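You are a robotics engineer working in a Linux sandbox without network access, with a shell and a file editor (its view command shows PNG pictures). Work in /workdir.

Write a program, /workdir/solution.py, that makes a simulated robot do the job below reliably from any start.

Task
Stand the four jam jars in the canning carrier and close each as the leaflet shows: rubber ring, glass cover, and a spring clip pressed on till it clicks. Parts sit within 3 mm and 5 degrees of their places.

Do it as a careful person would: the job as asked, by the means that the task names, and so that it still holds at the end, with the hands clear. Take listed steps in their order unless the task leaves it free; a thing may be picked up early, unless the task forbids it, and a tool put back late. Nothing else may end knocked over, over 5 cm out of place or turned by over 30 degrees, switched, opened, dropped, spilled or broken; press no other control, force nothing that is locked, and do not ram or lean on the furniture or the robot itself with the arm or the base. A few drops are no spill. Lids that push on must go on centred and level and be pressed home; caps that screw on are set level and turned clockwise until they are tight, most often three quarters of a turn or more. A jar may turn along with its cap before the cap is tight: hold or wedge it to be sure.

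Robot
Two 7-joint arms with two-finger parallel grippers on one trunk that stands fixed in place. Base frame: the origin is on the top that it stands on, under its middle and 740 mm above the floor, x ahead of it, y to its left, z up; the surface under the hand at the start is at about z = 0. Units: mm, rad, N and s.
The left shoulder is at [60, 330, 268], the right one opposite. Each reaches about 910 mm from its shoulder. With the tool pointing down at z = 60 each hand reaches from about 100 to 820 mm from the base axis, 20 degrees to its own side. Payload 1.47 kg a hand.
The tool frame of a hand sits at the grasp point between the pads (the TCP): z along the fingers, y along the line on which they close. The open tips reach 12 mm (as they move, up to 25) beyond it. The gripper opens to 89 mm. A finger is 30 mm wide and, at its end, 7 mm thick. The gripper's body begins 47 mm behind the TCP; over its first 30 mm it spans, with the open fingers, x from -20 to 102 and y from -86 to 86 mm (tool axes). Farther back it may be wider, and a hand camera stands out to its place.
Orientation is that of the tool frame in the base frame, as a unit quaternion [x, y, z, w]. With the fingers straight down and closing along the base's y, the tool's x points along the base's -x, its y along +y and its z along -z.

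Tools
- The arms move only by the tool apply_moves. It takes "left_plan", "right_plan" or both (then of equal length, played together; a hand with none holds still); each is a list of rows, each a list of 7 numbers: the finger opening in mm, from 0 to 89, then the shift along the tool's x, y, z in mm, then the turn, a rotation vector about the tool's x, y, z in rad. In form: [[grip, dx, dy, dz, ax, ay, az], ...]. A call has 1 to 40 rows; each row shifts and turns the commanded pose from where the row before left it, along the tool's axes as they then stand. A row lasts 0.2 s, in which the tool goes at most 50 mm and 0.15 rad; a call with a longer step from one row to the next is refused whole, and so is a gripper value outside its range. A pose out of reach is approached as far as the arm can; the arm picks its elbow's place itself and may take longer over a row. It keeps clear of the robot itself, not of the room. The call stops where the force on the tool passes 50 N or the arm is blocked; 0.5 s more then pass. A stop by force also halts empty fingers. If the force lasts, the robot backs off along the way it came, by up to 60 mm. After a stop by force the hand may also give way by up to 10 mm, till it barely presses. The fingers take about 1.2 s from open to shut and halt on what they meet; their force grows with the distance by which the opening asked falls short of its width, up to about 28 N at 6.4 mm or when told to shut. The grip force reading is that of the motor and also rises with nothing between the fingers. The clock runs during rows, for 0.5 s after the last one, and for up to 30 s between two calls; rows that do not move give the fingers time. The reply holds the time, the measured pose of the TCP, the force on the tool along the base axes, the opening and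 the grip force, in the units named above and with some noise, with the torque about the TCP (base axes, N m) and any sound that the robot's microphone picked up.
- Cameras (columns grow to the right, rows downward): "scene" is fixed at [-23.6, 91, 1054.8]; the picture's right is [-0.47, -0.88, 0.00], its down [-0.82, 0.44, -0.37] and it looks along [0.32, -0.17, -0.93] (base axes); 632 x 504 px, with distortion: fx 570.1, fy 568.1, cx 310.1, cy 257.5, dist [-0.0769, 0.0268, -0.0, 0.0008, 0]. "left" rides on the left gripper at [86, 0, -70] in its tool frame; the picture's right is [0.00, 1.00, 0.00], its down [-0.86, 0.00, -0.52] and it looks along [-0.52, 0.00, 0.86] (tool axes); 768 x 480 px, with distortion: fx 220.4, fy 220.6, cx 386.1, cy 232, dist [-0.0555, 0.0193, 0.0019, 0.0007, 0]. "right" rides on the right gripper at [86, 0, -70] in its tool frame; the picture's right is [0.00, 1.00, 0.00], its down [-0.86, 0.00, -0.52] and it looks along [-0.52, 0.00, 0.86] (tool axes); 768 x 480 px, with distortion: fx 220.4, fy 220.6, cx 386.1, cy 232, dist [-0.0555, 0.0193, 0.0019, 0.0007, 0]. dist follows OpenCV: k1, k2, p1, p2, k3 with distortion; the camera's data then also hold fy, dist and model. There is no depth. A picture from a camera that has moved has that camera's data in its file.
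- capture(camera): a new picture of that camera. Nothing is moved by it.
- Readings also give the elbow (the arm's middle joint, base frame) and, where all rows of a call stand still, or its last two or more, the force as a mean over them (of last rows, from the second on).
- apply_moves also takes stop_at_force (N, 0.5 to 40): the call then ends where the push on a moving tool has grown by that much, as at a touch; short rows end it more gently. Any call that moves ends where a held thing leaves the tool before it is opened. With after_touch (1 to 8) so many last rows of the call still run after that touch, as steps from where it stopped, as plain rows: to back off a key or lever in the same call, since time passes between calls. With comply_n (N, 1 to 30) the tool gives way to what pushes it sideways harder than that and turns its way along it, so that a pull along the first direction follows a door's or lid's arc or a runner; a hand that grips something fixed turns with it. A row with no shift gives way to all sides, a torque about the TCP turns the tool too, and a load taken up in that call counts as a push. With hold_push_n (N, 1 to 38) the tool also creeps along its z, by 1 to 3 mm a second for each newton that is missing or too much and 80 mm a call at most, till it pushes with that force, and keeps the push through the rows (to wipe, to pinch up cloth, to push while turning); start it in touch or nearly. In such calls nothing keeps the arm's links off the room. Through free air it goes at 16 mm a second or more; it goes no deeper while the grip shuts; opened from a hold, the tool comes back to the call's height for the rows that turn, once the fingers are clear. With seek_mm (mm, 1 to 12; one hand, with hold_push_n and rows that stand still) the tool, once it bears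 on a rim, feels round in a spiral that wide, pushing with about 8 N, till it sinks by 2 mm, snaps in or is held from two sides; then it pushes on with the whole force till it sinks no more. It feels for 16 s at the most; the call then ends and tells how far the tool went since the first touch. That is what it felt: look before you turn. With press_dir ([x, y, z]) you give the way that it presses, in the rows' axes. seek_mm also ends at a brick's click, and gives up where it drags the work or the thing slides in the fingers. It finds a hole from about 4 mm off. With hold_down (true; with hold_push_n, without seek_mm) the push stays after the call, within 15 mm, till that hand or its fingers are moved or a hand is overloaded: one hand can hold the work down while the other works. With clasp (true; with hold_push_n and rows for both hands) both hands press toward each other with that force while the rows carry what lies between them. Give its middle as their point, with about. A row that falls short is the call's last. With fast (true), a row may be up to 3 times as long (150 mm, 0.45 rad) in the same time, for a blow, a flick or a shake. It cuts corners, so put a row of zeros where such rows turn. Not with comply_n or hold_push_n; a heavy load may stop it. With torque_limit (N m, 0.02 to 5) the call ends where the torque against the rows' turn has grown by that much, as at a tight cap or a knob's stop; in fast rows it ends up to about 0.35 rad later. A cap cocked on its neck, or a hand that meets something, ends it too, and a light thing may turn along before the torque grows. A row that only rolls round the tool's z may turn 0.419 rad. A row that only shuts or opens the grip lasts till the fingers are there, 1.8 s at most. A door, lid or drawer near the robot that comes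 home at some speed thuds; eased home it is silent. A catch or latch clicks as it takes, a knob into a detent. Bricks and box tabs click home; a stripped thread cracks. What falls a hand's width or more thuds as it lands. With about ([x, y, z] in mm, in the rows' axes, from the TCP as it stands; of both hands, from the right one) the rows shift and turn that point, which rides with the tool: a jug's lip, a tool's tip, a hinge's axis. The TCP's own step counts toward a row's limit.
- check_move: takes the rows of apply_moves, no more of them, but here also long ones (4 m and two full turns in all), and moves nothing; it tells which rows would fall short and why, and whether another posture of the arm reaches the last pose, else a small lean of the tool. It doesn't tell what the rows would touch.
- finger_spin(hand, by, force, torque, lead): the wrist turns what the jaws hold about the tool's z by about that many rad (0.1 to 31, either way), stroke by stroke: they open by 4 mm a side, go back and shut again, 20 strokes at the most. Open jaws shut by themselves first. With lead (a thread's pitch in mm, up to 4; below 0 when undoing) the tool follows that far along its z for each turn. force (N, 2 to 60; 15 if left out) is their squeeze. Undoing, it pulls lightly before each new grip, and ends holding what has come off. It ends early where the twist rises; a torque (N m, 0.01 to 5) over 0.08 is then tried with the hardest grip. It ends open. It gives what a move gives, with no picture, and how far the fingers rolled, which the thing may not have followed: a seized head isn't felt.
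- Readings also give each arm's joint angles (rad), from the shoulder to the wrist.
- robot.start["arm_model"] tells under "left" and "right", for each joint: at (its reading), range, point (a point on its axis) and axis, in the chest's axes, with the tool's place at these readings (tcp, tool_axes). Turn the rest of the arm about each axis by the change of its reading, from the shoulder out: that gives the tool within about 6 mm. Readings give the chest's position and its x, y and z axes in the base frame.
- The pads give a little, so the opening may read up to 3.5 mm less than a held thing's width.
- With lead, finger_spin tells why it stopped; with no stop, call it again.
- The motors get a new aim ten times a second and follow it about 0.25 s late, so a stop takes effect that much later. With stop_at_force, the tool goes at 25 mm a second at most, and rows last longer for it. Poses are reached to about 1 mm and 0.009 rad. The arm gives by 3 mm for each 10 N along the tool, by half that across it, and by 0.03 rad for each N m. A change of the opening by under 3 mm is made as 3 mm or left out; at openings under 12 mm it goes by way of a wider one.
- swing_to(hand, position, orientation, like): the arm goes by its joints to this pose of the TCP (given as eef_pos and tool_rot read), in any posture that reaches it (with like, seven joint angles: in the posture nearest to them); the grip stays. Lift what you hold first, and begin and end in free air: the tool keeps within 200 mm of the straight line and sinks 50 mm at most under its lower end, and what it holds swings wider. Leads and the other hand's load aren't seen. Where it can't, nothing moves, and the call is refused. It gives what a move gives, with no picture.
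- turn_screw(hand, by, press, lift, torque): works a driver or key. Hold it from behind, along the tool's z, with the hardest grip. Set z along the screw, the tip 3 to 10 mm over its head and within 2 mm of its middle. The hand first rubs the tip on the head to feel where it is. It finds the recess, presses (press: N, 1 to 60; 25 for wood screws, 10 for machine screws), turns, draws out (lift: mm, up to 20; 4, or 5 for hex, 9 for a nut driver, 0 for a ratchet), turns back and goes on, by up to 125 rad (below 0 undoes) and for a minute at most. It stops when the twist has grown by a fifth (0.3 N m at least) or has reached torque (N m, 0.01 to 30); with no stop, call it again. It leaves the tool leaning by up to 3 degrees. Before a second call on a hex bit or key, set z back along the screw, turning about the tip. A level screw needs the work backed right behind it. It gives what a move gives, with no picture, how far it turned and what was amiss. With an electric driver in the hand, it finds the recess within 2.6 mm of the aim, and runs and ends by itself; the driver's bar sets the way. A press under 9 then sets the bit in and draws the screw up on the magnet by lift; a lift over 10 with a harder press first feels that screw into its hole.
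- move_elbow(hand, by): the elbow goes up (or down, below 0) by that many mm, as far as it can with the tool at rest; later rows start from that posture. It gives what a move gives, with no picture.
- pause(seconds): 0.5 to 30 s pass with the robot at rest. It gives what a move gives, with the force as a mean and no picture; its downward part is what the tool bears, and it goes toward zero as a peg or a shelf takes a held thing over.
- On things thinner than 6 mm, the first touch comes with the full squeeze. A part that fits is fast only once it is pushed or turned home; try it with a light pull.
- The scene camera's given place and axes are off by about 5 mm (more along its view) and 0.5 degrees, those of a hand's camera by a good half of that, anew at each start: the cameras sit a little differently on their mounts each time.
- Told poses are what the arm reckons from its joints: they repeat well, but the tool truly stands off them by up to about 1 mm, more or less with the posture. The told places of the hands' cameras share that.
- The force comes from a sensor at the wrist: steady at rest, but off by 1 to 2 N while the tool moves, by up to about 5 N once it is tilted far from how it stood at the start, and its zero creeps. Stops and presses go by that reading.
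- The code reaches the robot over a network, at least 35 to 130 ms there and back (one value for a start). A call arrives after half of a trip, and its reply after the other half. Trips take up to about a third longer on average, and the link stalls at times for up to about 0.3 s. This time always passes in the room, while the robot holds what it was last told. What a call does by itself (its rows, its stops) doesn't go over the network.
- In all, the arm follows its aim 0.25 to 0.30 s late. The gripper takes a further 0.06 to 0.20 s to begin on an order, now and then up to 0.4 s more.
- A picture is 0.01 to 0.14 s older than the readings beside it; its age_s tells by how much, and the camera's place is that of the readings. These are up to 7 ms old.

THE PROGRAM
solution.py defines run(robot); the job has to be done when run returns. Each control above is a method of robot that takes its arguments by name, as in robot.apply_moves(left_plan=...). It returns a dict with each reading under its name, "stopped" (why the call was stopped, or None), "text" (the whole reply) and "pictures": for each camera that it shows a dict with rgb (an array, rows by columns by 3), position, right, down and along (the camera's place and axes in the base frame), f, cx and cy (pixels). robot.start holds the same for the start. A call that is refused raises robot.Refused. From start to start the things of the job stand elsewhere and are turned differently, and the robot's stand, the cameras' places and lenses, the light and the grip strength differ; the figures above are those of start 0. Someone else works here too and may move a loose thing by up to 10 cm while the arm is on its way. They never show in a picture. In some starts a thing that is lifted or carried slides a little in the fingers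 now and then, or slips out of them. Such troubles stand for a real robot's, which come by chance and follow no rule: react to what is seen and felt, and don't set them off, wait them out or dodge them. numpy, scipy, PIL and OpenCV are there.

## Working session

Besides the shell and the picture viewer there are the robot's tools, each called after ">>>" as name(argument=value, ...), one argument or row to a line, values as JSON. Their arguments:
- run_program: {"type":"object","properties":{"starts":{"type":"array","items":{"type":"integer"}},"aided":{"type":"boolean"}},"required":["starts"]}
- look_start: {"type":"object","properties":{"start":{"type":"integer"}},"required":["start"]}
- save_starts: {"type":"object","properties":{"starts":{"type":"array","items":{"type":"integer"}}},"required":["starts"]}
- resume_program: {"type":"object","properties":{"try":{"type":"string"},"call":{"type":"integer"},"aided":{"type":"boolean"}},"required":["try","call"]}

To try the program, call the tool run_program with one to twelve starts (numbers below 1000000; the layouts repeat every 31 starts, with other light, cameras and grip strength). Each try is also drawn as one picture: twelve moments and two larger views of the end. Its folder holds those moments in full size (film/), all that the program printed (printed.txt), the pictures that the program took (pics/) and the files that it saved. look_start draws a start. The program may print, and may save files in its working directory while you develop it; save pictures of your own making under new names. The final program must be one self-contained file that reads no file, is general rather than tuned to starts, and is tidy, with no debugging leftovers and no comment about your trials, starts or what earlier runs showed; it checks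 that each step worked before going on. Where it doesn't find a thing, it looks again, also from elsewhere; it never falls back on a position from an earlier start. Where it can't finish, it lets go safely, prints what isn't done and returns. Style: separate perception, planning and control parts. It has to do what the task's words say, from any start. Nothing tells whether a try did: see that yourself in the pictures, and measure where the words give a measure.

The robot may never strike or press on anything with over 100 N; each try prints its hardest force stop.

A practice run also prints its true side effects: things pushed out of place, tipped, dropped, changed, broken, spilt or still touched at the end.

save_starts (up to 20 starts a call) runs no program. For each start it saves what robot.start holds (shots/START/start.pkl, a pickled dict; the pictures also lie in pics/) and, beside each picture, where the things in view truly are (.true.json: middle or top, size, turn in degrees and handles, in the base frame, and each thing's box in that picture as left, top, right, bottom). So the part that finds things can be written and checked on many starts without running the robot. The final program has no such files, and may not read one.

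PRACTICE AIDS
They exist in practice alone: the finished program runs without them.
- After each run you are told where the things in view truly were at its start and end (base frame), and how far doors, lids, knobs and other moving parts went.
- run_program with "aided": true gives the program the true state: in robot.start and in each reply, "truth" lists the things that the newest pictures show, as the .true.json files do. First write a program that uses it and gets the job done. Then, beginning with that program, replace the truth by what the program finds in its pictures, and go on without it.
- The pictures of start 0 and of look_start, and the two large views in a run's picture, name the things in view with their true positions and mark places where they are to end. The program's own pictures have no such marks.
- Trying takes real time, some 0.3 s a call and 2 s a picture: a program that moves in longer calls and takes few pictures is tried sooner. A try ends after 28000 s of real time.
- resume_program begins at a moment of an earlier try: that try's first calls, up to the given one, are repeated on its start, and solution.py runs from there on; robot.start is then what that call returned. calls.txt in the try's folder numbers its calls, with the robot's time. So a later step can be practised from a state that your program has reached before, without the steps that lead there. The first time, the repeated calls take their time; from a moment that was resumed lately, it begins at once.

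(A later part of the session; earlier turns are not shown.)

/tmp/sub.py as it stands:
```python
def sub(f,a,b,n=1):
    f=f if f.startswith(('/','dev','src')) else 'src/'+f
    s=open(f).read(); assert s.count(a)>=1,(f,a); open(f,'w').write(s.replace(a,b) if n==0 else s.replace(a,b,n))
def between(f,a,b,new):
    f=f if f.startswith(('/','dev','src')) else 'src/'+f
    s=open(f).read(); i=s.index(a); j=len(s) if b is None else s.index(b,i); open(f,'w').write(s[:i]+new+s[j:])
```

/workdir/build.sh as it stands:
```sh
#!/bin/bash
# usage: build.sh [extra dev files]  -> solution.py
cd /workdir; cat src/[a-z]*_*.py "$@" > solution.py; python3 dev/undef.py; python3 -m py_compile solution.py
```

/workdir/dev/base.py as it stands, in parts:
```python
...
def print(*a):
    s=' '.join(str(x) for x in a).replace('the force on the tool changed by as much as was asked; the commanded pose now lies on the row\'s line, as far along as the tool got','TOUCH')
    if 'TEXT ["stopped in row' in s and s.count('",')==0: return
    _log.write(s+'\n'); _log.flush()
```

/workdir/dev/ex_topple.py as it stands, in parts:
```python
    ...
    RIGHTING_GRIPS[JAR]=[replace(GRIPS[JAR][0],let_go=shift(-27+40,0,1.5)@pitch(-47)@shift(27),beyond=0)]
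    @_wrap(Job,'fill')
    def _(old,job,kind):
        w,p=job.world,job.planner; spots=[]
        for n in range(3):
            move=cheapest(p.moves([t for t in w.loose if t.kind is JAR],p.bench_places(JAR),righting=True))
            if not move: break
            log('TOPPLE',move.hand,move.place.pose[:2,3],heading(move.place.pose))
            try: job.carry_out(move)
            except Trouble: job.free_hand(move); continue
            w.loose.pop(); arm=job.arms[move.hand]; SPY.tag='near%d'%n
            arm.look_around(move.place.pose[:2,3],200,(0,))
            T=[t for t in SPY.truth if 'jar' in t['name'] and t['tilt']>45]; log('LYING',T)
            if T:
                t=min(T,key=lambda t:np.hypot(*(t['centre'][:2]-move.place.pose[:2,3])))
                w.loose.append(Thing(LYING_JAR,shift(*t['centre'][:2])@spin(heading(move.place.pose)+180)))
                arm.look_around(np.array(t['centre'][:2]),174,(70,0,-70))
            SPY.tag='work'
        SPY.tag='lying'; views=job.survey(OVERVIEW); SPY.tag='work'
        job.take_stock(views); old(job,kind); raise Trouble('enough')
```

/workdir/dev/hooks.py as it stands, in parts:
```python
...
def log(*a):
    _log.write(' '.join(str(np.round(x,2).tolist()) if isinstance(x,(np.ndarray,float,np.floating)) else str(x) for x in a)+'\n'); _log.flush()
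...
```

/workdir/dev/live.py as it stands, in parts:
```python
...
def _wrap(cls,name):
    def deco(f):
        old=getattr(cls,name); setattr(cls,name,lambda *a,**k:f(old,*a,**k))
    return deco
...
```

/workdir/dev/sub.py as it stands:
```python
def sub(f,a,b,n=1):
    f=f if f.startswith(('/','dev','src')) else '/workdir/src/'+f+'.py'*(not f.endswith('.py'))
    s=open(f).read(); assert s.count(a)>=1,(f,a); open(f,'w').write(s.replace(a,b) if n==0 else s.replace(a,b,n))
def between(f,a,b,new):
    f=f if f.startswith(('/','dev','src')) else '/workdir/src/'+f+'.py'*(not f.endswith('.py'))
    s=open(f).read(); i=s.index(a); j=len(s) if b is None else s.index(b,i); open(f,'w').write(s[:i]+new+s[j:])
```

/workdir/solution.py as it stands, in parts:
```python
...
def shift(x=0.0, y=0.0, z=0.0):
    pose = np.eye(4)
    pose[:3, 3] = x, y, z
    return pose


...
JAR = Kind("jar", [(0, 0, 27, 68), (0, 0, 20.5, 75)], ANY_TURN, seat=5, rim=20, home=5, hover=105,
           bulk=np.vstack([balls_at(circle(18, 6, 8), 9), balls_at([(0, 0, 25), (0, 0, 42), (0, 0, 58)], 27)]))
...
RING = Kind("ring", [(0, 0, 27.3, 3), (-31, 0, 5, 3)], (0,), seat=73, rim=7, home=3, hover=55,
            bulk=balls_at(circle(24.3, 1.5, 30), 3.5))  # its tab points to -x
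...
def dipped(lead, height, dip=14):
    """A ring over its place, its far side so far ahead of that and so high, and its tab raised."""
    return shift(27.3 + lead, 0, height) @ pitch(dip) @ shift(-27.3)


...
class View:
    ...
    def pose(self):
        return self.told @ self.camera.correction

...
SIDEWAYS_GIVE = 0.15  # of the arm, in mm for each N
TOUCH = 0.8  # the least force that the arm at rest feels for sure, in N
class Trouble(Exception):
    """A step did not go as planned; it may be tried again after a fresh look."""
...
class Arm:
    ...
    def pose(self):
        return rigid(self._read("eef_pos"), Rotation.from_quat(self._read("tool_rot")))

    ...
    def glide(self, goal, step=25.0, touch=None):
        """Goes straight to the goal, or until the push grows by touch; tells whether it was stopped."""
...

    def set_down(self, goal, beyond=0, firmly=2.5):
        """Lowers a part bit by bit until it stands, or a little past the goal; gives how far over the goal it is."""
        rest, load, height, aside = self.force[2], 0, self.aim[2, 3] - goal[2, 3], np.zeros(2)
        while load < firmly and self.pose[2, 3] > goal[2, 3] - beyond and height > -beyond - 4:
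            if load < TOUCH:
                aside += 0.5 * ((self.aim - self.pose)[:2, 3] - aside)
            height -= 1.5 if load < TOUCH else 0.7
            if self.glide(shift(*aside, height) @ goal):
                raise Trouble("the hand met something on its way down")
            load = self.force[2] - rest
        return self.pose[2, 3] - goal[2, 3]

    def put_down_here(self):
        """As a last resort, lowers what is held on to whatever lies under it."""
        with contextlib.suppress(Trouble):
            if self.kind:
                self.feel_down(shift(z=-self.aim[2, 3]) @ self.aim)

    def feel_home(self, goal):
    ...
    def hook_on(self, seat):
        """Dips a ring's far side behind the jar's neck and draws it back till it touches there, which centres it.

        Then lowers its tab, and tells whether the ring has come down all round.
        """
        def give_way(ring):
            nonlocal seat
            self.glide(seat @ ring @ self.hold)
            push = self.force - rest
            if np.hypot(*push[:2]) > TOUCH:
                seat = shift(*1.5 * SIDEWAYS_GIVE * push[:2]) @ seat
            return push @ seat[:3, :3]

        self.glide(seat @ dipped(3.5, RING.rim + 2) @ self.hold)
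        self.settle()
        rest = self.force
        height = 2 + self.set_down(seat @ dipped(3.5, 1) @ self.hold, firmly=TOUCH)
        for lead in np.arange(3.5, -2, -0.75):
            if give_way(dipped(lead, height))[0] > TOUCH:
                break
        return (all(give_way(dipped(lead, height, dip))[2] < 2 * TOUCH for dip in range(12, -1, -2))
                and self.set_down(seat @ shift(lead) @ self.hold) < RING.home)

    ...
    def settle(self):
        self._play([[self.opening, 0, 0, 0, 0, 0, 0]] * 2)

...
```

```bash
cd /workdir; cat > dev/rings.py <<'EOF'
"rings PAT : ring placements (hook and level)"
import sys,glob,re,numpy as np
for d in sorted(glob.glob('/workdir/runs/'+sys.argv[1])):
    L=open(d+'/log.txt').read().split('\n'); cur=None
    for i,l in enumerate(L):
        if l.startswith('MOVE'):
            w=l.split(); cur=dict(n=i+1,s=w[1][0]+w[w.index('tilt')+1]+'*'*('73.0] ->' in l),h=[],off='',F=[],calls=0) if w[2]=='ring' and 'seat' in w else None
        if cur is None: continue
        m=re.match(r'(\d+) apply . \[([^\]]*)\] F \[([^\]]*)\]',l)
        if m and cur['h']: cur['F'].append(eval(m[3]))
        if l.startswith('OFFSET'): cur['off']=l[7:]
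        if l.startswith('HIGH ring'): cur['h'].append('%.1f'%float(l.split()[2]))
        if l.startswith(('PLACED','ASKEW','TROUBLE')):
            F=np.array(cur['F'] or [[0,0,0]]); F=F-np.median(F,0)
            print(d[-3:],cur['n'],cur['s'],'off',cur['off'],':',' '.join(cur['h']),'n',len(F),'lat %.1f z %.1f'%(np.hypot(*F[:,:2].T).max(),F[:,2].max()),l[:50]); cur=None
EOF
python3 dev/rings.py '030*'; grep -h "TOPPLE\|LYING\|STOCK\|TROUBLE\|EXAM\|MOVE\|GRASP\|HIGH" runs/030_start17*/log.txt | cut -c1-170
```

```text
157 407 l8 off -0.2 2.2 : -0.1 0.4 n 19 lat 1.7 z 4.7 PLACED ring [-0.0, 0.75] 0.44
157 507 l18* off -0.0 0.0 : -1.1 0.6 n 19 lat 1.3 z 5.0 PLACED ring [-0.1, 0.55] 0.11
157 601 l18* off -1.1 1.9 : -0.5 -0.1 -1.3 -0.8 -0.7 -0.3 n 98 lat 1.9 z 2.8 PLACED ring [-0.5, -0.35] -1.22
157 853 l18* off 2.2 0.4 : -1.1 0.5 n 18 lat 0.6 z 2.1 PLACED ring [1.4, 0.2] 0.11
157 945 l8 off 1.0 -1.2 : -0.3 0.6 n 18 lat 0.7 z 2.1 PLACED ring [0.8, -1.9] -0.22
157 1041 l18* off 0.0 0.0 : -1.1 0.6 n 18 lat 1.0 z 2.5 PLACED ring [-0.8, -0.3] -0.11
157 1133 l18* off -1.8 1.2 : -1.1 0.5 n 18 lat 1.4 z 5.5 PLACED ring [-0.85, 1.05] -0.44
157 1225 l18* off 1.4 -1.7 : -1.3 0.3 n 19 lat 1.2 z 4.7 PLACED ring [0.85, -1.75] 0.89
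157 1319 l0 off 1.4 -1.7 : -1.1 -0.3 0.3 n 39 lat 1.6 z 4.4 PLACED ring [-0.3, -1.7] 0.0
157 1460 l0* off 2.2 0.2 : -0.7 0.0 n 19 lat 1.9 z 4.7 PLACED ring [1.7, 0.35] -0.22
157 1554 l0* off 1.3 0.8 : -0.2 -0.9 0.1 n 42 lat 1.6 z 3.6 PLACED ring [0.45, 0.45] -0.67
157 1694 l0* off -1.5 -0.2 : -0.6 0.3 n 19 lat 1.3 z 2.7 PLACED ring [-1.8, -0.2] -0.67
157 1788 l0 off 1.4 0.5 : -0.2 -1.1 0.2 n 42 lat 1.3 z 3.0 PLACED ring [0.2, 0.0] -0.44
157 1936 l0* off -0.6 -2.1 : -0.8 0.4 n 21 lat 1.0 z 2.2 ASKEW ring
157 2044 l0* off -0.4 1.4 : -0.7 0.3 n 20 lat 1.4 z 5.6 PLACED ring [0.25, 0.75] -0.55
157 2140 l0* off 0.3 -1.5 : -0.6 0.4 n 20 lat 1.4 z 3.9 PLACED ring [0.6, -1.65] -0.22
157 2236 l0* off 1.4 -0.5 : -0.2 0.4 n 19 lat 1.7 z 3.4 PLACED ring [1.5, -0.65] -0.67
159 394 r8 off 0.6 -1.4 : -1.0 -0.3 -0.1 n 37 lat 1.7 z 2.2 PLACED ring [-0.75, -1.75] 0.67
159 530 r18* off -1.0 1.2 : -0.0 0.2 n 19 lat 1.4 z 4.0 PLACED ring [-1.15, -0.15] 0.78
159 622 r18* off 1.5 -0.1 : -0.8 0.1 n 19 lat 1.3 z 5.5 PLACED ring [0.55, -0.4] 1.33
159 716 r18* off 2.2 -0.0 : -0.1 -0.8 -1.1 -1.6 -0.3 n 84 lat 2.4 z 4.1 PLACED ring [0.85, -0.6] 0.78
159 938 r18 off 0.8 1.3 : -0.6 -0.0 n 18 lat 1.1 z 1.9 PLACED ring [-0.5, -0.35] 0.67
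159 1036 r18* off 0.0 0.0 : -1.1 0.0 n 17 lat 1.2 z 3.1 PLACED ring [0.0, -0.7] 0.44
159 1126 r18* off 0.8 1.3 : -0.0 0.2 n 19 lat 1.1 z 2.9 PLACED ring [-0.0, 0.2] 0.78
159 1218 r18* off -1.4 0.4 : -0.8 0.1 n 18 lat 1.7 z 5.3 PLACED ring [-0.25, 0.0] 0.0
159 1310 r0 off -0.3 -2.2 : -0.5 -0.4 -0.6 -0.7 0.3 n 78 lat 1.8 z 4.7 PLACED ring [-1.1, -1.85] 0.67
159 1528 l0* off -0.0 -0.0 : -0.8 0.1 n 18 lat 1.8 z 4.5 PLACED ring [-0.15, -0.75] -0.67
159 1624 l0* off 1.7 -1.4 : -1.2 -0.7 -0.7 -0.1 0.3 n 78 lat 2.1 z 4.7 PLACED ring [-0.4, 0.05] 0.11
159 1836 l0* off 0.2 1.5 : -1.3 0.3 n 16 lat 1.4 z 4.3 PLACED ring [-0.15, 1.25] -0.11
159 1924 l0 off 0.7 -1.3 : -0.8 -0.1 n 19 lat 1.9 z 3.9 PLACED ring [-0.5, -1.15] -0.67
159 2024 l0* off -0.1 2.2 : -0.3 0.2 n 15 lat 1.5 z 5.0 PLACED ring [1.1, 1.3] -0.67
159 2110 l0* off -0.6 1.4 : -0.2 0.2 n 17 lat 1.5 z 2.8 PLACED ring [0.1, 0.75] 0.0
159 2198 l0* off 1.4 0.6 : -0.0 0.4 n 17 lat 1.2 z 4.0 PLACED ring [0.35, 0.2] -0.55
161 428 r18 off -2.2 0.4 : -0.8 0.3 n 17 lat 0.6 z 2.4 PLACED ring [-1.3, 0.0] -2.11
161 530 r18* off 0.1 1.5 : -1.2 0.4 n 18 lat 1.6 z 6.6 PLACED ring [0.9, 0.7] -0.55
161 622 r18* off -0.0 -0.0 : -1.1 0.3 n 19 lat 1.6 z 6.1 PLACED ring [0.2, -0.95] 0.33
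161 716 r18* off 0.4 -1.4 : -0.6 0.4 n 19 lat 2.1 z 3.2 PLACED ring [-0.35, -0.45] 0.67
161 810 r18 off -1.5 0.4 : -0.6 0.2 n 17 lat 1.5 z 5.3 PLACED ring [0.05, 0.65] -1.77
161 906 r18* off 1.4 -0.4 : -0.4 0.1 n 19 lat 1.1 z 2.9 PLACED ring [0.7, -0.35] -0.33
161 1000 r18* off 1.4 -0.7 : -0.9 0.1 n 19 lat 0.9 z 2.9 PLACED ring [1.0, -0.7] 0.0
161 1094 r18* off 0.0 1.5 : -0.8 0.1 n 19 lat 1.5 z 3.7 PLACED ring [-0.25, 0.9] -0.33
161 1188 r0 off -0.0 -0.0 : -0.4 0.2 n 19 lat 1.1 z 4.5 PLACED ring [0.05, -0.3] -0.33
161 1289 r0* off 0.9 -1.2 : -0.6 0.3 n 19 lat 1.1 z 2.7 PLACED ring [0.6, -0.35] 0.22
161 1383 r0* off -1.4 0.6 : -0.2 0.2 n 20 lat 1.4 z 5.8 PLACED ring [-1.15, 1.35] 0.55
161 1479 r0* off -1.8 -1.2 : -0.1 0.1 n 16 lat 1.9 z 2.4 PLACED ring [0.9, -0.8] 0.22
161 1565 r32 off -1.6 -1.5 : -0.9 0.3 n 20 lat 1.3 z 3.0 ASKEW ring
161 1678 l8* off -2.2 -0.2 : -0.3 0.5 n 15 lat 1.6 z 3.4 PLACED ring [-0.35, -0.8] 1.11
161 1769 l8* off 0.2 2.2 : -0.9 0.8 n 17 lat 0.8 z 2.3 PLACED ring [0.0, 1.3] 1.11
161 1859 l8* off -1.1 -1.0 : -0.8 0.5 n 16 lat 1.6 z 2.1 PLACED ring [-0.55, -1.25] 0.89
161 1947 l8* off -0.0 -0.0 : -0.3 0.3 n 18 lat 1.3 z 3.9 PLACED ring [-0.55, -0.65] 0.55
STOCK True [('jar', 445, 264, 0, 0), ('jar', 397, 471, 0, 0), ('jar', 320, 276, 0, 0), ('jar', 199, 337, 0, 0), ('ring', 375, -156, 15, -1), ('ring', 376, -244, 15, 0), (
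TOPPLE left [505.0, 180.0] 105.0
TROUBLE there is no free way for the part
TOPPLE left [190.0, 210.0] 45.0
TROUBLE there is no free way for the part
TOPPLE left [265.0, -30.0] 60.0
TROUBLE there is no free way for the part
STOCK True [('jar', 445, 263, 0, 0), ('jar', 397, 472, 0, 0), ('jar', 320, 276, 0, 0), ('jar', 199, 337, 0, 0), ('ring', 375, -156, 15, 1), ('ring', 376, -244, 15, 0), ('
MOVE left jar [397.0, 472.0, 0.0] -> seat [386.0, -3.0, 5.0] tilt 0 w 54 cost 1.44 cpu 1.21
GRASP True 54.0
HIGH jar 0.23
MOVE left jar [320.0, 276.0, 0.0] -> seat [487.0, 63.0, 5.0] tilt 0 w 54 cost 0.42 cpu 0.45
GRASP True 54.0
HIGH jar -0.08
MOVE left jar [445.0, 263.0, 0.0] -> seat [404.0, 81.0, 5.0] tilt 0 w 54 cost 1.03 cpu 0.29
GRASP True 54.0
HIGH jar 0.43
MOVE right jar [199.0, 337.0, 0.0] -> seat [470.0, -19.0, 5.0] tilt 0 w 54 cost 3.24 cpu 0.13
GRASP True 53.6
HIGH jar 0.16
TROUBLE enough
EXAM LYING_CLIP [743.0, 222.0] -> LYING_CLIP [743.0, 222.0] z 1.05 lean 0.0
STOCK True [('jar', 523, 80, 0, 0), ('jar', 309, -130, 0, 0), ('jar', 269, 172, 0, 0), ('jar', 20, -131, 0, 0), ('ring', 712, 24, 15, 90), ('ring', 792, 25, 15, 89), ('ri
TOPPLE left [175.0, -105.0] -75.0
TROUBLE there is no free way for the part
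TOPPLE left [400.0, -30.0] -45.0
TROUBLE there is no free way for the part
TOPPLE left [160.0, -195.0] -75.0
TROUBLE there is no free way for the part
EXAM LYING_CLIP [743.0, 221.0] -> LYING_CLIP [743.0, 222.0] z 0.0 lean 0.0
STOCK True [('jar', 523, 80, 0, 0), ('jar', 309, -130, 0, 0), ('jar', 269, 172, 0, 0), ('jar', 20, -132, 0, 0), ('ring', 712, 24, 15, 89), ('ring', 792, 25, 15, 89), ('ri
MOVE left jar [309.0, -130.0, 0.0] -> seat [453.0, -193.0, 5.0] tilt 0 w 54 cost 0.55 cpu 0.9
GRASP True 54.0
HIGH jar -0.58
MOVE left jar [523.0, 80.0, 0.0] -> seat [512.0, -132.0, 5.0] tilt 0 w 54 cost 0.71 cpu 0.41
GRASP False 42.5
TROUBLE the fingers missed a jar
EXAM LYING_CLIP [744.0, 221.0] -> LYING_CLIP [743.0, 222.0] z 0.0 lean 0.0
STOCK True [('jar', 501, 156, 0, 0), ('jar', 269, 172, 0, 0), ('jar', 21, -132, 0, 0), ('ring', 713, 24, 15, 89), ('ring', 792, 25, 15, 89), ('ring', 792, -58, 15, 88), (
MOVE left jar [501.0, 156.0, 0.0] -> seat [512.0, -132.0, 5.0] tilt 0 w 54 cost 0.73 cpu 0.4
GRASP True 53.3
HIGH jar -0.17
MOVE right jar [269.0, 172.0, 0.0] -> seat [515.0, -252.0, 5.0] tilt 0 w 54 cost 1.54 cpu 0.4
GRASP True 54.0
HIGH jar 14.77
HIGH jar 15.47
HIGH jar -0.33
MOVE right jar [21.0, -132.0, 0.0] -> seat [574.0, -191.0, 5.0] tilt 15 w 54 cost 4.24 cpu 0.3
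GRASP True 54.0
HIGH jar -0.22
TROUBLE enough
STOCK True [('jar', 518, 272, 0, 0), ('jar', 394, 34, 0, 0), ('jar', 172, 258, 0, 0), ('jar', 222, 102, 0, 0), ('ring', 323, -304, 15, -1), ('ring', 236, -318, 15, 2), ('
TOPPLE left [190.0, -165.0] -75.0
TROUBLE there is no free way for the part
TOPPLE left [190.0, -165.0] 150.0
TROUBLE there is no free way for the part
TOPPLE left [190.0, -165.0] 165.0
TROUBLE there is no free way for the part
STOCK True [('jar', 518, 272, 0, 0), ('jar', 394, 34, 0, 0), ('jar', 172, 258, 0, 0), ('jar', 222, 102, 0, 0), ('ring', 324, -305, 15, -2), ('ring', 236, -319, 15, 1), ('
MOVE left jar [518.0, 272.0, 0.0] -> seat [316.0, -201.0, 5.0] tilt 0 w 54 cost 1.43 cpu 1.79
GRASP True 53.3
HIGH jar -0.41
MOVE left jar [394.0, 34.0, 0.0] -> seat [404.0, -118.0, 5.0] tilt 0 w 54 cost 0.42 cpu 0.7
GRASP True 53.9
HIGH jar -0.36
MOVE left jar [222.0, 102.0, 0.0] -> seat [319.0, -116.0, 5.0] tilt 0 w 54 cost 0.91 cpu 0.45
GRASP True 53.6
HIGH jar -0.2
MOVE right jar [172.0, 258.0, 0.0] -> seat [401.0, -203.0, 5.0] tilt 0 w 54 cost 5.71 cpu 0.26
GRASP True 53.9
HIGH jar 15.37
HIGH jar 16.27
HIGH jar 15.37
HIGH jar 16.87
HIGH jar 14.87
HIGH jar 15.97
HIGH jar -0.23
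TROUBLE enough
```

```bash
cd /workdir && n=$(grep -n "MOVE right jar \[172" runs/030_start172/log.txt | cut -d: -f1); sed -n "$n,\$p" runs/030_start172/log.txt | grep -v "aim \[" | cut -c1-150 | head -75; n=$(grep -n "MOVE right jar \[269" runs/030_start171/log.txt | cut -d: -f1); sed -n "$n,\$p" runs/030_start171/log.txt | grep  "see\|hand\|tip\|wide\|HIGH\|PLACED" | cut -c1-150 | head -28
```

```text
MOVE right jar [172.0, 258.0, 0.0] -> seat [401.0, -203.0, 5.0] tilt 0 w 54 cost 5.71 cpu 0.26
227 swing l [186.7, 149.8, 590.1] F [-0.1, -0.1, -0.6] w 78.1 0.1 t 331.3 479 dq 0.06 q [0.901, -0.41, 0.03, 1.285, 0.012, 2.267, 0.932]  
228 apply l [186.9, 149.5, 590.0] F [-0.1, -0.3, -0.8] w 78.1 0.0 t 332.3 480   
229 apply r [186.4, -150.0, 590.1] F [-0.2, 0.0, -0.2] w 78.1 0.1 t 333.8 481   
230 swing r [370.1, 77.2, 312.2] F [-0.9, -0.2, -0.3] w 78.1 0.0 t 335.7 482 dq 0.09 q [0.834, 0.115, 0.087, 1.66, 0.0, 1.372, 0.923]  
231 swing r [171.7, 257.7, 169.1] F [-0.9, 0.0, 0.4] w 78.1 0.1 t 337.1 483 dq 0.02 q [1.365, 0.482, 0.024, 1.562, -0.017, 1.1, 1.395]  
232 apply r [172.0, 257.4, 169.2] F [-0.3, -0.5, -0.2] w 78.1 0.0 t 338.1 483   
233 capture right work
    see  jar s 0.44 d [-1.1, 1.6, 0.0] [0.0, 0.0] err [-0.2, 1.4, -0.5]
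234 apply r [170.2, 258.9, 103.5] F [-0.4, 0.1, 0.0] w 78.1 0.1 t 341.6 486   
235 capture right work
    see  jar s 0.46 d [0.1, -0.6, 0.0] [0.0, 0.0] err [-0.1, 0.8, -0.5]
236 apply r [170.6, 258.4, 63.7] F [-0.6, -0.6, 0.1] w 78.1 0.0 t 344.0 488   
237 capture right work
    see  jar s 0.49 d [0.2, 0.6, 0.0] [0.0, 0.0] err [0.2, 1.4, -0.5]
238 apply r [170.6, 258.4, 64.0] F [-0.5, -0.4, 0.2] w 53.9 27.8 t 345.7 490   
GRASP True 53.9
239 apply r [170.4, 258.1, 168.5] F [-0.3, -0.8, -2.8] w 53.9 27.4 t 347.7 492   
240 capture right work
    hand jar s 0.47 d [-0.1, -0.8, -0.1] [-0.0, -0.0] err [-0.0, 0.9, 0.1]
    wide jar s 0.47 d [-0.2, -0.8, -0.2] [-0.0, -0.0] err [-0.1, 0.9, 0.0]
    tip  jar s 0.47 d [-0.8, -0.7, -0.3] [0.5, -0.0] err [-0.4, 1.0, -0.0]
241 swing r [401.3, -203.7, 173.7] F [-0.5, -0.1, -2.1] w 53.9 27.9 t 351.4 497 dq 0.01 q [0.354, -0.288, 0.002, 2.501, -0.005, 0.927, -0.396]  
242 apply r [401.5, -203.3, 173.8] F [-0.2, -0.3, -2.4] w 53.9 28.3 t 352.3 498   
243 capture right work
    hand jar s 0.47 d [0.5, -0.2, 0.3] [-0.0, -0.0] err [0.2, 1.1, 0.6]
    wide jar s 0.47 d [0.5, -0.2, 0.3] [-0.0, -0.0] err [0.2, 1.1, 0.6]
    tip  jar s 0.49 d [-0.4, -0.0, -0.1] [0.5, 0.0] err [-0.4, 0.9, 0.2]
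    see  carrier s 0.39 d [1.4, 0.1, 0.0] [0.0, -0.1] err [-0.2, 0.8, -0.5] yaw -1
244 apply r [399.1, -203.4, 102.3] F [-0.3, -0.2, -2.5] w 53.9 27.6 t 356.6 504   
245 capture right work
    hand jar s 0.5 d [-0.1, -0.1, -0.1] [-0.0, -0.0] err [-0.1, 0.7, -0.4]
    wide jar s 0.5 d [-0.1, -0.1, -0.1] [-0.0, -0.0] err [-0.1, 0.7, -0.4]
    tip  jar s 0.51 d [-1.7, 0.0, -0.7] [0.7, -0.0] err [-0.9, 0.0, -1.0]
    see  carrier s 0.41 d [-0.2, -0.2, 0.0] [0.0, -0.1] err [0.0, 0.6, -0.5] yaw -1
246 apply r [399.6, -203.2, 96.8] F [-0.2, -0.2, -2.7] w 53.9 27.8 t 358.1 507   
247 apply r [399.2, -203.5, 92.7] F [-0.4, -0.5, -2.2] w 53.9 27.5 t 358.9 508   
248 apply r [398.2, -203.5, 90.6] F [-0.3, -0.3, -2.4] w 53.9 27.9 t 359.7 509   
249 apply r [399.3, -203.4, 89.3] F [-0.5, 0.1, -2.6] w 53.9 27.9 t 360.5 510   
250 apply r [398.8, -203.2, 88.0] F [-0.3, -0.1, -2.5] w 53.9 28.2 t 361.3 511   
251 apply r [398.6, -203.5, 85.9] F [-0.2, -0.2, -2.6] w 53.9 28.1 t 362.1 512   
252 apply r [399.3, -203.2, 85.4] F [0.7, -0.2, -1.4] w 53.9 27.7 t 362.9 513   
253 apply r [399.6, -203.1, 85.1] F [0.7, -0.1, -1.2] w 53.9 28.2 t 363.7 514   
254 apply r [399.9, -203.3, 84.7] F [2.4, 0.0, 0.6] w 53.9 28.2 t 364.5 515   
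HIGH jar 15.37
255 apply r [399.0, -203.7, 92.3] F [-0.3, 0.0, -2.5] w 53.9 27.7 t 365.4 516   
256 apply r [398.4, -204.9, 92.2] F [-0.6, -0.1, -3.0] w 53.9 27.9 t 366.2 517   
257 apply r [397.9, -204.1, 90.3] F [-0.5, -0.4, -2.5] w 53.9 27.9 t 367.0 518   
258 apply r [398.0, -203.9, 89.5] F [-0.2, -0.3, -2.6] w 53.9 28.1 t 367.8 519   
259 apply r [397.8, -204.1, 87.7] F [-0.2, -0.3, -2.5] w 53.9 27.5 t 368.6 520   
260 apply r [398.4, -203.8, 86.2] F [0.2, -0.3, -1.6] w 53.9 28.0 t 369.4 521   
261 apply r [398.4, -203.9, 86.2] F [0.9, -0.2, -1.3] w 53.9 27.8 t 370.2 522   
262 apply r [399.0, -204.1, 85.4] F [2.0, -0.1, -0.7] w 53.9 28.0 t 371.0 523   
263 apply r [398.8, -204.3, 85.6] F [2.1, -0.2, 1.2] w 53.9 28.3 t 371.8 524   
HIGH jar 16.27
264 apply r [398.1, -204.5, 92.0] F [-0.6, -0.3, -2.7] w 53.9 27.7 t 372.5 525   
265 apply r [399.7, -202.9, 91.9] F [-0.3, -0.5, -2.8] w 53.9 27.8 t 373.3 526   
266 apply r [399.8, -202.8, 91.0] F [-0.4, -0.5, -2.4] w 53.9 27.9 t 374.1 527   
267 apply r [399.9, -202.7, 89.2] F [-0.5, -0.5, -2.2] w 53.9 28.2 t 374.9 528   
268 apply r [400.3, -201.4, 87.5] F [-0.7, -0.3, -2.8] w 53.9 28.4 t 375.7 529   
269 apply r [400.4, -202.9, 86.3] F [-0.4, -0.4, -2.3] w 53.9 28.1 t 376.5 529   
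270 apply r [399.9, -201.7, 85.2] F [1.0, -1.1, -1.2] w 53.9 28.2 t 377.3 530   
271 apply r [399.9, -201.7, 85.3] F [1.8, -0.9, -0.9] w 53.9 28.3 t 378.1 531   
272 apply r [400.4, -202.0, 84.7] F [1.4, -1.8, 0.8] w 53.9 28.0 t 378.9 532   
HIGH jar 15.37
273 apply r [399.5, -202.5, 91.7] F [-0.4, -0.1, -2.8] w 53.9 28.1 t 379.7 533   
274 apply r [398.4, -202.9, 92.0] F [-0.3, -0.2, -2.8] w 53.9 27.7 t 380.5 534   
275 apply r [397.3, -203.6, 90.8] F [-0.4, -0.3, -3.0] w 53.9 27.6 t 381.3 535   
276 apply r [397.1, -202.4, 89.1] F [-0.1, -0.4, -2.4] w 53.9 28.2 t 382.1 535   
277 apply r [397.6, -203.3, 88.0] F [-0.2, -0.4, -2.2] w 53.9 27.6 t 382.9 536   
278 apply r [398.3, -202.2, 86.4] F [0.5, -1.0, -2.2] w 53.9 28.2 t 383.7 537   
279 apply r [398.3, -202.5, 86.2] F [2.2, -1.1, 0.8] w 53.9 27.9 t 384.6 538   
HIGH jar 16.87
280 apply r [398.0, -203.7, 92.4] F [-0.5, -0.3, -2.6] w 53.9 28.0 t 385.5 540   
281 apply r [399.7, -205.4, 92.4] F [-0.5, -0.4, -2.7] w 53.9 28.2 t 386.3 540   
    see  jar s 0.47 d [-1.1, 0.2, 0.0] [0.0, 0.0] err [-0.9, -0.1, -0.5]
    see  jar s 0.51 d [0.4, 0.2, 0.0] [0.0, 0.0] err [-0.9, 0.4, -0.5]
    see  jar s 0.48 d [0.1, 0.1, 0.0] [0.0, 0.0] err [-1.0, 0.6, -0.5]
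    hand jar s 0.54 d [0.0, 0.6, -0.1] [0.0, -0.0] err [-0.8, 0.0, -0.2]
    wide jar s 0.53 d [-0.1, 0.5, -0.2] [0.0, -0.0] err [-0.8, -0.0, -0.2]
    tip  jar s 0.53 d [-0.5, 0.5, -0.2] [0.5, -0.0] err [-0.7, -0.1, -0.2]
    hand jar s 0.5 d [-0.1, 0.0, -0.1] [0.0, 0.0] err [-0.6, 0.6, -0.5]
    wide jar s 0.5 d [-0.3, 0.0, -0.2] [0.0, 0.0] err [-0.8, 0.6, -0.6]
    tip  jar s 0.51 d [-0.3, 0.1, -0.3] [-0.6, 0.0] err [-1.1, 0.8, -0.8]
    see  carrier s 0.38 d [-0.9, -0.8, 0.0] [0.0, 0.2] err [0.4, -0.4, -0.5] yaw 0
    hand jar s 0.48 d [-0.0, -0.0, -0.0] [-0.0, 0.0] err [-0.2, -0.3, 0.0]
    wide jar s 0.48 d [-0.2, -0.0, -0.1] [-0.0, 0.0] err [-0.4, -0.2, -0.1]
    tip  jar s 0.49 d [-0.3, -0.2, -0.4] [-0.6, 0.0] err [-0.9, -0.3, -0.3]
    see  carrier s 0.37 d [-0.3, 0.0, 0.0] [0.0, 0.0] err [0.3, -0.6, -0.5] yaw 0
HIGH jar 14.77
HIGH jar 15.47
HIGH jar -0.33
    see  jar s 0.47 d [-0.5, 1.2, 0.0] [0.0, 0.0] err [-0.8, -0.1, -0.5]
PLACED jar [-0.5, 1.15] 0.0
    see  jar s 0.45 d [0.6, -2.2, 0.0] [0.0, 0.0] err [-0.6, -0.3, -0.5]
    see  jar s 0.43 d [0.0, 0.0, 0.0] [0.0, 0.0] err [-0.6, -0.4, -0.5]
    see  jar s 0.47 d [0.7, -0.1, 0.0] [0.0, 0.0] err [-1.1, -1.0, -0.5]
    hand jar s 0.5 d [-0.5, 0.2, -0.4] [-0.0, -0.0] err [-1.6, 0.0, -0.4]
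    wide jar s 0.5 d [-1.2, 0.6, -1.4] [-0.0, -0.0] err [-0.9, 0.4, -1.4]
    tip  jar s 0.51 d [-0.8, 0.6, -1.2] [-0.2, -0.0] err [-1.0, 0.2, -1.2]
    hand jar s 0.57 d [-0.1, 0.2, -0.1] [-0.0, -0.0] err [-0.3, -0.3, -0.8]
    wide jar s 0.57 d [-0.0, 0.3, 0.0] [-0.0, -0.0] err [-0.4, -0.3, -0.8]
    tip  jar s 0.57 d [-0.1, 0.2, -0.1] [-0.0, -0.0] err [-0.3, -0.3, -0.8]
```

```bash
cd /workdir && cat > dev/nudg.py <<'EOF'
"nudg PAT.. : lateral push at failed set-downs against where the part finally went home"
import sys,glob,re,numpy as np,collections
S=collections.defaultdict(list); C=collections.defaultdict(list)
for d in sorted(sum((glob.glob('/workdir/runs/'+p) for p in sys.argv[1:]),[])):
    try: L=open(d+'/log.txt').read().split('\n')
    except: continue
    pts=[]; tries=[]; seat=False
    for l in L:
        if l.startswith('MOVE'): tries=[]; seat='seat' in l
        m=re.match(r'(\d+) apply . \[([^\]]*)\] F \[([^\]]*)\]',l)
        if m: pts.append(eval(m[2])+eval(m[3]))
        if 'capture' in l: pts=[]
        if l.startswith('HIGH') and seat:
            k,h=l.split()[1],float(l.split()[2]); P=np.array(pts); i=P[:,2].argmax() if tries else 1; P=P[i:]; pts=[]
            if k=='ring' or len(P)<2: continue
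            tries.append((h,P[-1,:2],P[-1,3:]-P[:2,3:].mean(0)))
            if h<dict(jar=5,cover=1.5,clip=12)[k]:
                C[k,d[14:17]].append(len(tries))
                for hh,p,f in tries[:-1]:
                    w=tries[-1][1]-p; S[k].append((hh,np.hypot(*f[:2]),f[2],np.hypot(*w),np.degrees(np.arccos(w@f[:2]/np.hypot(*w)/np.hypot(*f[:2])+1e-9*0))))
                tries=[]
for k,v in sorted(C.items()): print(k,len(v),np.bincount(v)[1:])
np.set_printoptions(precision=1,suppress=True,linewidth=200)
for k,v in S.items():
    v=np.array(v); print(k,len(v)); print(v[np.argsort(v[:,1])][::max(1,len(v)//36)].T)
EOF
python3 dev/nudg.py '02[2-9]*' '030*' 2>/dev/null
```

```text
('clip', '022') 31 [31]
('clip', '023') 25 [25]
('clip', '024') 34 [34]
('clip', '025') 28 [28]
('clip', '026') 10 [10]
('clip', '027') 21 [20  1]
('cover', '022') 28 [28]
('cover', '023') 24 [24]
('cover', '024') 34 [33  1]
('cover', '025') 33 [33]
('cover', '026') 27 [27]
('cover', '027') 16 [16]
('jar', '022') 31 [28  2  1]
('jar', '023') 32 [29  1  1  1]
('jar', '024') 32 [30  1  0  0  1]
('jar', '025') 32 [30  2]
('jar', '026') 32 [28  1  3]
('jar', '027') 32 [30  0  1  0  1]
('jar', '029') 18 [15  2  1]
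('jar', '030') 24 [20  2  1  0  0  0  1]
jar 44
[[ 15.8  15.1  14.9  15.2  14.8  16.3   9.9  14.9  16.   15.4  15.3  15.4  15.1  14.5  16.6  15.6  14.7  15.2  15.1  15.5  14.1  16.3  15.6  14.8  14.8  14.8  14.9  15.5  14.7  16.9  15.8   8.7
   14.8  16.4  15.4   8.5  15.9  15.1  15.1  16.3   7.7  15.   14.8  15.1]
 [  1.2   1.5   1.5   1.8   1.8   1.9   2.1   2.2   2.2   2.2   2.3   2.3   2.3   2.3   2.4   2.4   2.4   2.4   2.5   2.5   2.6   2.6   2.6   2.6   2.6   2.6   2.6   2.7   2.7   2.7   2.7   2.7
    2.8   2.8   2.8   2.8   2.9   2.9   2.9   3.    3.    3.1   3.1   3.2]
 [  2.9   2.4   2.8   3.    2.6   2.4   2.6   2.8   3.2   3.2   3.    3.5   3.4   3.8   3.6   3.8   3.    2.9   3.2   3.5   2.6   4.    3.3   3.5   3.2   4.    3.    3.3   2.9   3.7   3.9   3.
    3.1   3.2   2.9   4.    3.9   2.1   3.5   2.7   2.8   3.5   3.8   2.6]
 [  2.3   2.8   1.    1.2   0.7   2.5   2.3   0.3   2.2   1.4   0.8   1.8   1.    1.2   1.9   0.9   0.8   1.6   1.7   1.7   0.7   1.7   1.    2.3   0.8   0.8   1.4   1.9   1.3   2.5   0.8   1.5
    0.9   2.7   0.7   1.5   0.9   0.3   0.8   2.1   0.7   0.8   1.8   0.9]
 [ 29.1  55.5   0.   19.6  20.2  30.3   1.5  16.1  35.   25.4  69.1  52.9  57.3 174.9   8.6   5.2  93.3  34.7  60.7  53.4  23.1  20.7  32.4  27.9  39.1  60.5  40.   62.4  90.5  13.3   2.8   6.7
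   88.7  29.2  53.3   8.9   1.1  66.6  54.7  56.5  61.3  28.6  67.   25.4]]
cover 1
[[ 1.5]
 [ 1.3]
 [ 2.6]
 [ 1.8]
 [16. ]]
clip 1
[[12.4]
 [ 0.8]
 [ 3.8]
 [ 1.6]
 [71.6]]
```

```bash
cd /workdir && cat > /tmp/ed.py <<'EOF'
exec(open('/workdir/dev/sub.py').read())
between('f_control',"    def set_down(","    def put_down_here",'''    def set_down(self, goal, beyond=0, firmly=2.5):
        """Lowers a part bit by bit until it stands, or a little past the goal; gives how far over the goal it is.

        Where the part meets a slope, the hand gives way to the side.
        """
        rest, height, aside = self.force, self.aim[2, 3] - goal[2, 3], np.zeros(2)
        while self.pose[2, 3] > goal[2, 3] - beyond and height > -beyond - 4:
            *sideways, load = self.force - rest
            on_slope = np.hypot(*sideways) > max(TOUCH, load / 2)
            if load > firmly + 3 * on_slope:
                break
            aside += 2 * SIDEWAYS_GIVE * on_slope * np.array(sideways)
            height -= 1.5 if load < TOUCH else 0.3 if on_slope else 0.7
            if self.glide(shift(*aside, height) @ goal):
                raise Trouble("the hand met something on its way down")
        return self.pose[2, 3] - goal[2, 3]

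''')
sub('f_control',"""        self.glide(seat @ dipped(3.5, RING.rim + 2) @ self.hold)
        self.settle()
""","""        self.glide(seat @ dipped(3.5, RING.rim + 2) @ self.hold)
        self.settle()
""")
sub('/workdir/dev/ex_topple.py',"    @_wrap(Job,'fill')","""    @_wrap(Planner,'route')
    def _(old,p,hand,start,goal,opening,kind=None,hold=None):
        return old(p,hand,start,goal,opening,replace(JAR) if kind is JAR and _TOPPLING else kind,hold)
    _TOPPLING=[1]
    @_wrap(Job,'fill')""")
sub('/workdir/dev/ex_topple.py',"        SPY.tag='lying';","        _TOPPLING.clear(); SPY.tag='lying';")
EOF
python3 /tmp/ed.py; echo "[170,171,172,173]" > dev/topple_starts.txt; ./build.sh dev/hooks.py dev/live.py dev/ex_topple.py; python3 -c "compile(open('solution.py').read(),'s','exec')"; df -h /workdir | tail -1
```

```text
/dev/vda        252G  3.1G   79G   4% /
```

>>> run_program(
  starts=[170,171,172,173],
  aided=true,
)

```text
start 170: the program ran to its end; ended at 4173 s after 2513 calls; force stops 0; side effects: none; picture: runs/031_start170/film.png
truly, at the start (base frame, mm): canning carrier middle [436.0, 31.0, 33.0], turned 169.0 degrees; fresh jam jar middle [319.0, 277.0, 38.0], turned -124.0 degrees; rubber sealing ring middle [288.0, -159.0, 17.0], turned -88.0 degrees; glass cover middle [174.0, 450.0, 6.0], turned 144.0 degrees; fresh jam jar middle [196.0, 338.0, 38.0], turned 144.0 degrees; rubber sealing ring middle [280.0, -245.0, 17.0], turned -90.0 degrees; glass cover middle [535.0, 313.0, 6.0], turned -161.0 degrees; fresh jam jar middle [395.0, 474.0, 38.0], turned 39.0 degrees; rubber sealing ring middle [370.0, -157.0, 17.0], turned -90.0 degrees; glass cover middle [245.0, 81.0, 6.0], turned 134.0 degrees;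 fresh jam jar middle [444.0, 264.0, 38.0], turned -149.0 degrees; rubber sealing ring middle [370.0, -245.0, 17.0], turned -90.0 degrees; glass cover middle [112.0, 105.0, 6.0], turned -106.0 degrees; spring clip middle [151.0, -220.0, 7.0], turned 165.0 degrees; spring clip middle [289.0, -406.0, 7.0], turned -176.0 degrees; spring clip middle [399.0, -424.0, 7.0], turned 42.0 degrees
truly, at the end (base frame, mm): canning carrier middle [436.0, 31.0, 33.0], turned 169.0 degrees; fresh jam jar middle [292.0, 401.0, 38.0], turned 41.0 degrees; rubber sealing ring middle [288.0, -159.0, 17.0], turned -88.0 degrees; glass cover middle [174.0, 450.0, 6.0], turned 144.0 degrees; fresh jam jar middle [401.0, 81.0, 43.0], turned -137.0 degrees; rubber sealing ring middle [280.0, -245.0, 17.0], turned -90.0 degrees; glass cover middle [535.0, 313.0, 6.0], turned -161.0 degrees; fresh jam jar middle [386.0, -2.0, 43.0], turned 30.0 degrees; rubber sealing ring middle [370.0, -157.0, 17.0], turned -90.0 degrees; glass cover middle [245.0, 81.0, 6.0], turned 134.0 degrees; fresh jam jar middle [469.0, -18.0, 43.0], turned 166.0 degrees; rubber sealing ring middle [370.0, -245.0, 17.0], turned -90.0 degrees; glass cover middle [112.0, 105.0, 6.0], turned -106.0 degrees; spring clip middle [151.0, -220.0, 7.0], turned 165.0 degrees; spring clip middle [289.0, -406.0, 7.0], turned -176.0 degrees; spring clip middle [399.0, -424.0, 7.0], turned 42.0 degrees
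Not done, because no jar was found that can be brought to its place. Not in place: 1 of the jars, 4 of the rings, 4 of the covers, 4 of the clips.

start 171: the program ran to its end; ended at 714 s after 506 calls; force stops 0; side effects: none; picture: runs/031_start171/film.png
truly, at the start (base frame, mm): canning carrier middle [513.0, -192.0, 33.0], turned 46.0 degrees; fresh jam jar middle [19.0, -131.0, 38.0], turned -33.0 degrees; rubber sealing ring middle [721.0, -61.0, 17.0], turned 2.0 degrees; glass cover middle [383.0, 89.0, 6.0], turned 134.0 degrees; fresh jam jar middle [309.0, -129.0, 38.0], turned 129.0 degrees; rubber sealing ring middle [795.0, -62.0, 17.0], turned -2.0 degrees; glass cover middle [147.0, 91.0, 6.0], turned -27.0 degrees; fresh jam jar middle [269.0, 171.0, 38.0], turned 108.0 degrees; rubber sealing ring middle [714.0, 20.0, 17.0], turned -1.0 degrees; glass cover middle [281.0, 11.0, 6.0], turned -69.0 degrees; fresh jam jar middle [524.0, 80.0, 38.0], turned 94.0 degrees; rubber sealing ring middle [795.0, 21.0, 17.0], turned 0.0 degrees; glass cover middle [216.0, -283.0, 6.0], turned -142.0 degrees; spring clip middle [708.0, 119.0, 7.0], turned 176.0 degrees; spring clip middle [743.0, 222.0, 7.0], turned 177.0 degrees; spring clip middle [611.0, 80.0, 7.0], turned 155.0 degrees
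truly, at the end (base frame, mm): canning carrier middle [513.0, -192.0, 33.0], turned 46.0 degrees; fresh jam jar middle [453.0, -193.0, 43.0], turned -47.0 degrees; rubber sealing ring middle [721.0, -61.0, 17.0], turned 2.0 degrees; glass cover middle [383.0, 89.0, 6.0], turned 134.0 degrees; fresh jam jar middle [574.0, -191.0, 43.0], turned 112.0 degrees; rubber sealing ring middle [795.0, -62.0, 17.0], turned -2.0 degrees; glass cover middle [147.0, 91.0, 6.0], turned -27.0 degrees; fresh jam jar middle [511.0, -130.0, 43.0], turned -102.0 degrees; rubber sealing ring middle [714.0, 20.0, 17.0], turned -1.0 degrees; glass cover middle [281.0, 11.0, 6.0], turned -69.0 degrees; fresh jam jar middle [514.0, -254.0, 43.0], turned 59.0 degrees; rubber sealing ring middle [795.0, 21.0, 17.0], turned 0.0 degrees; glass cover middle [216.0, -283.0, 6.0], turned -142.0 degrees; spring clip middle [708.0, 119.0, 7.0], turned 176.0 degrees; spring clip middle [743.0, 222.0, 7.0], turned 177.0 degrees; spring clip middle [611.0, 80.0, 7.0], turned 155.0 degrees
Not done, because enough. Not in place: 4 of the rings, 4 of the covers, 4 of the clips.

start 172: the program ran to its end; ended at 2064 s after 1239 calls; force stops 0; side effects: none; picture: runs/031_start172/film.png
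truly, at the start (base frame, mm): canning carrier middle [360.0, -159.0, 33.0], turned -91.0 degrees; fresh jam jar middle [221.0, 102.0, 38.0], turned 57.0 degrees; rubber sealing ring middle [233.0, -320.0, 17.0], turned -87.0 degrees; glass cover middle [375.0, 145.0, 6.0], turned -126.0 degrees; fresh jam jar middle [517.0, 272.0, 38.0], turned 174.0 degrees; rubber sealing ring middle [230.0, -395.0, 17.0], turned -90.0 degrees; glass cover middle [498.0, 120.0, 6.0], turned 25.0 degrees; fresh jam jar middle [395.0, 34.0, 38.0], turned -25.0 degrees; rubber sealing ring middle [320.0, -305.0, 17.0], turned -90.0 degrees; glass cover middle [388.0, 235.0, 6.0], turned 90.0 degrees; fresh jam jar middle [171.0, 258.0, 38.0], turned 113.0 degrees; rubber sealing ring middle [320.0, -380.0, 17.0], turned -88.0 degrees; glass cover middle [204.0, -69.0, 6.0], turned 76.0 degrees; spring clip middle [482.0, -320.0, 7.0], turned 114.0 degrees; spring clip middle [515.0, -200.0, 7.0], turned 49.0 degrees; spring clip middle [86.0, -201.0, 7.0], turned -97.0 degrees
truly, at the end (base frame, mm): canning carrier middle [360.0, -159.0, 33.0], turned -91.0 degrees; fresh jam jar middle [315.0, -200.0, 43.0], turned -103.0 degrees; rubber sealing ring middle [233.0, -320.0, 17.0], turned -87.0 degrees; glass cover middle [375.0, 145.0, 6.0], turned -126.0 degrees; fresh jam jar middle [402.0, 27.0, 38.0], turned -55.0 degrees; rubber sealing ring middle [230.0, -395.0, 17.0], turned -90.0 degrees; glass cover middle [504.0, 98.0, 6.0], turned 11.0 degrees; fresh jam jar middle [401.0, -203.0, 43.0], turned -141.0 degrees; rubber sealing ring middle [320.0, -305.0, 17.0], turned -90.0 degrees; glass cover middle [388.0, 235.0, 6.0], turned 90.0 degrees; fresh jam jar middle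 [318.0, -115.0, 43.0], turned 156.0 degrees; rubber sealing ring middle [320.0, -380.0, 17.0], turned -88.0 degrees; glass cover middle [204.0, -69.0, 6.0], turned 76.0 degrees; spring clip middle [64.0, -498.0, 7.0], turned 156.0 degrees; spring clip middle [482.0, -320.0, 7.0], turned 114.0 degrees; spring clip middle [515.0, -200.0, 7.0], turned 49.0 degrees
Not done, because no jar was found that can be brought to its place. Not in place: 1 of the jars, 4 of the rings, 4 of the covers, 4 of the clips.

start 173: the program ran to its end; ended at 535 s after 363 calls; force stops 0; side effects: none; picture: runs/031_start173/film.png
truly, at the start (base frame, mm): canning carrier middle [266.0, -163.0, 33.0], turned -179.0 degrees; fresh jam jar middle [447.0, 25.0, 38.0], turned -85.0 degrees; rubber sealing ring middle [280.0, -355.0, 17.0], turned -90.0 degrees; glass cover middle [218.0, 16.0, 6.0], turned -75.0 degrees; fresh jam jar middle [417.0, 163.0, 38.0], turned 89.0 degrees; rubber sealing ring middle [280.0, -445.0, 17.0], turned -90.0 degrees; glass cover middle [383.0, 307.0, 6.0], turned 98.0 degrees; fresh jam jar middle [539.0, 31.0, 38.0], turned -100.0 degrees; rubber sealing ring middle [372.0, -369.0, 17.0], turned -92.0 degrees; glass cover middle [548.0, -151.0, 6.0], turned -41.0 degrees; fresh jam jar middle [451.0, -144.0, 38.0], turned -75.0 degrees; rubber sealing ring middle [370.0, -445.0, 17.0], turned -90.0 degrees; glass cover middle [242.0, 134.0, 6.0], turned -78.0 degrees; spring clip middle [477.0, -630.0, 7.0], turned 93.0 degrees; spring clip middle [113.0, -465.0, 7.0], turned 54.0 degrees; spring clip middle [527.0, -430.0, 7.0], turned 29.0 degrees
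truly, at the end (base frame, mm): canning carrier middle [266.0, -163.0, 33.0], turned -179.0 degrees; fresh jam jar middle [222.0, -122.0, 43.0], turned -174.0 degrees; rubber sealing ring middle [280.0, -355.0, 17.0], turned -90.0 degrees; glass cover middle [218.0, 16.0, 6.0], turned -75.0 degrees; fresh jam jar middle [308.0, -119.0, 43.0], turned 45.0 degrees; rubber sealing ring middle [280.0, -445.0, 17.0], turned -90.0 degrees; glass cover middle [383.0, 307.0, 6.0], turned 98.0 degrees; fresh jam jar middle [310.0, -204.0, 43.0], turned 148.0 degrees; rubber sealing ring middle [372.0, -369.0, 17.0], turned -92.0 degrees; glass cover middle [548.0, -151.0, 6.0], turned -41.0 degrees; fresh jam jar middle [223.0, -207.0, 43.0], turned -89.0 degrees; rubber sealing ring middle [370.0, -445.0, 17.0], turned -90.0 degrees; glass cover middle [242.0, 134.0, 6.0], turned -78.0 degrees; spring clip middle [477.0, -630.0, 7.0], turned 93.0 degrees; spring clip middle [113.0, -465.0, 7.0], turned 54.0 degrees; spring clip middle [527.0, -430.0, 7.0], turned 29.0 degrees
Not done, because enough. Not in place: 4 of the rings, 4 of the covers, 4 of the clips.
```

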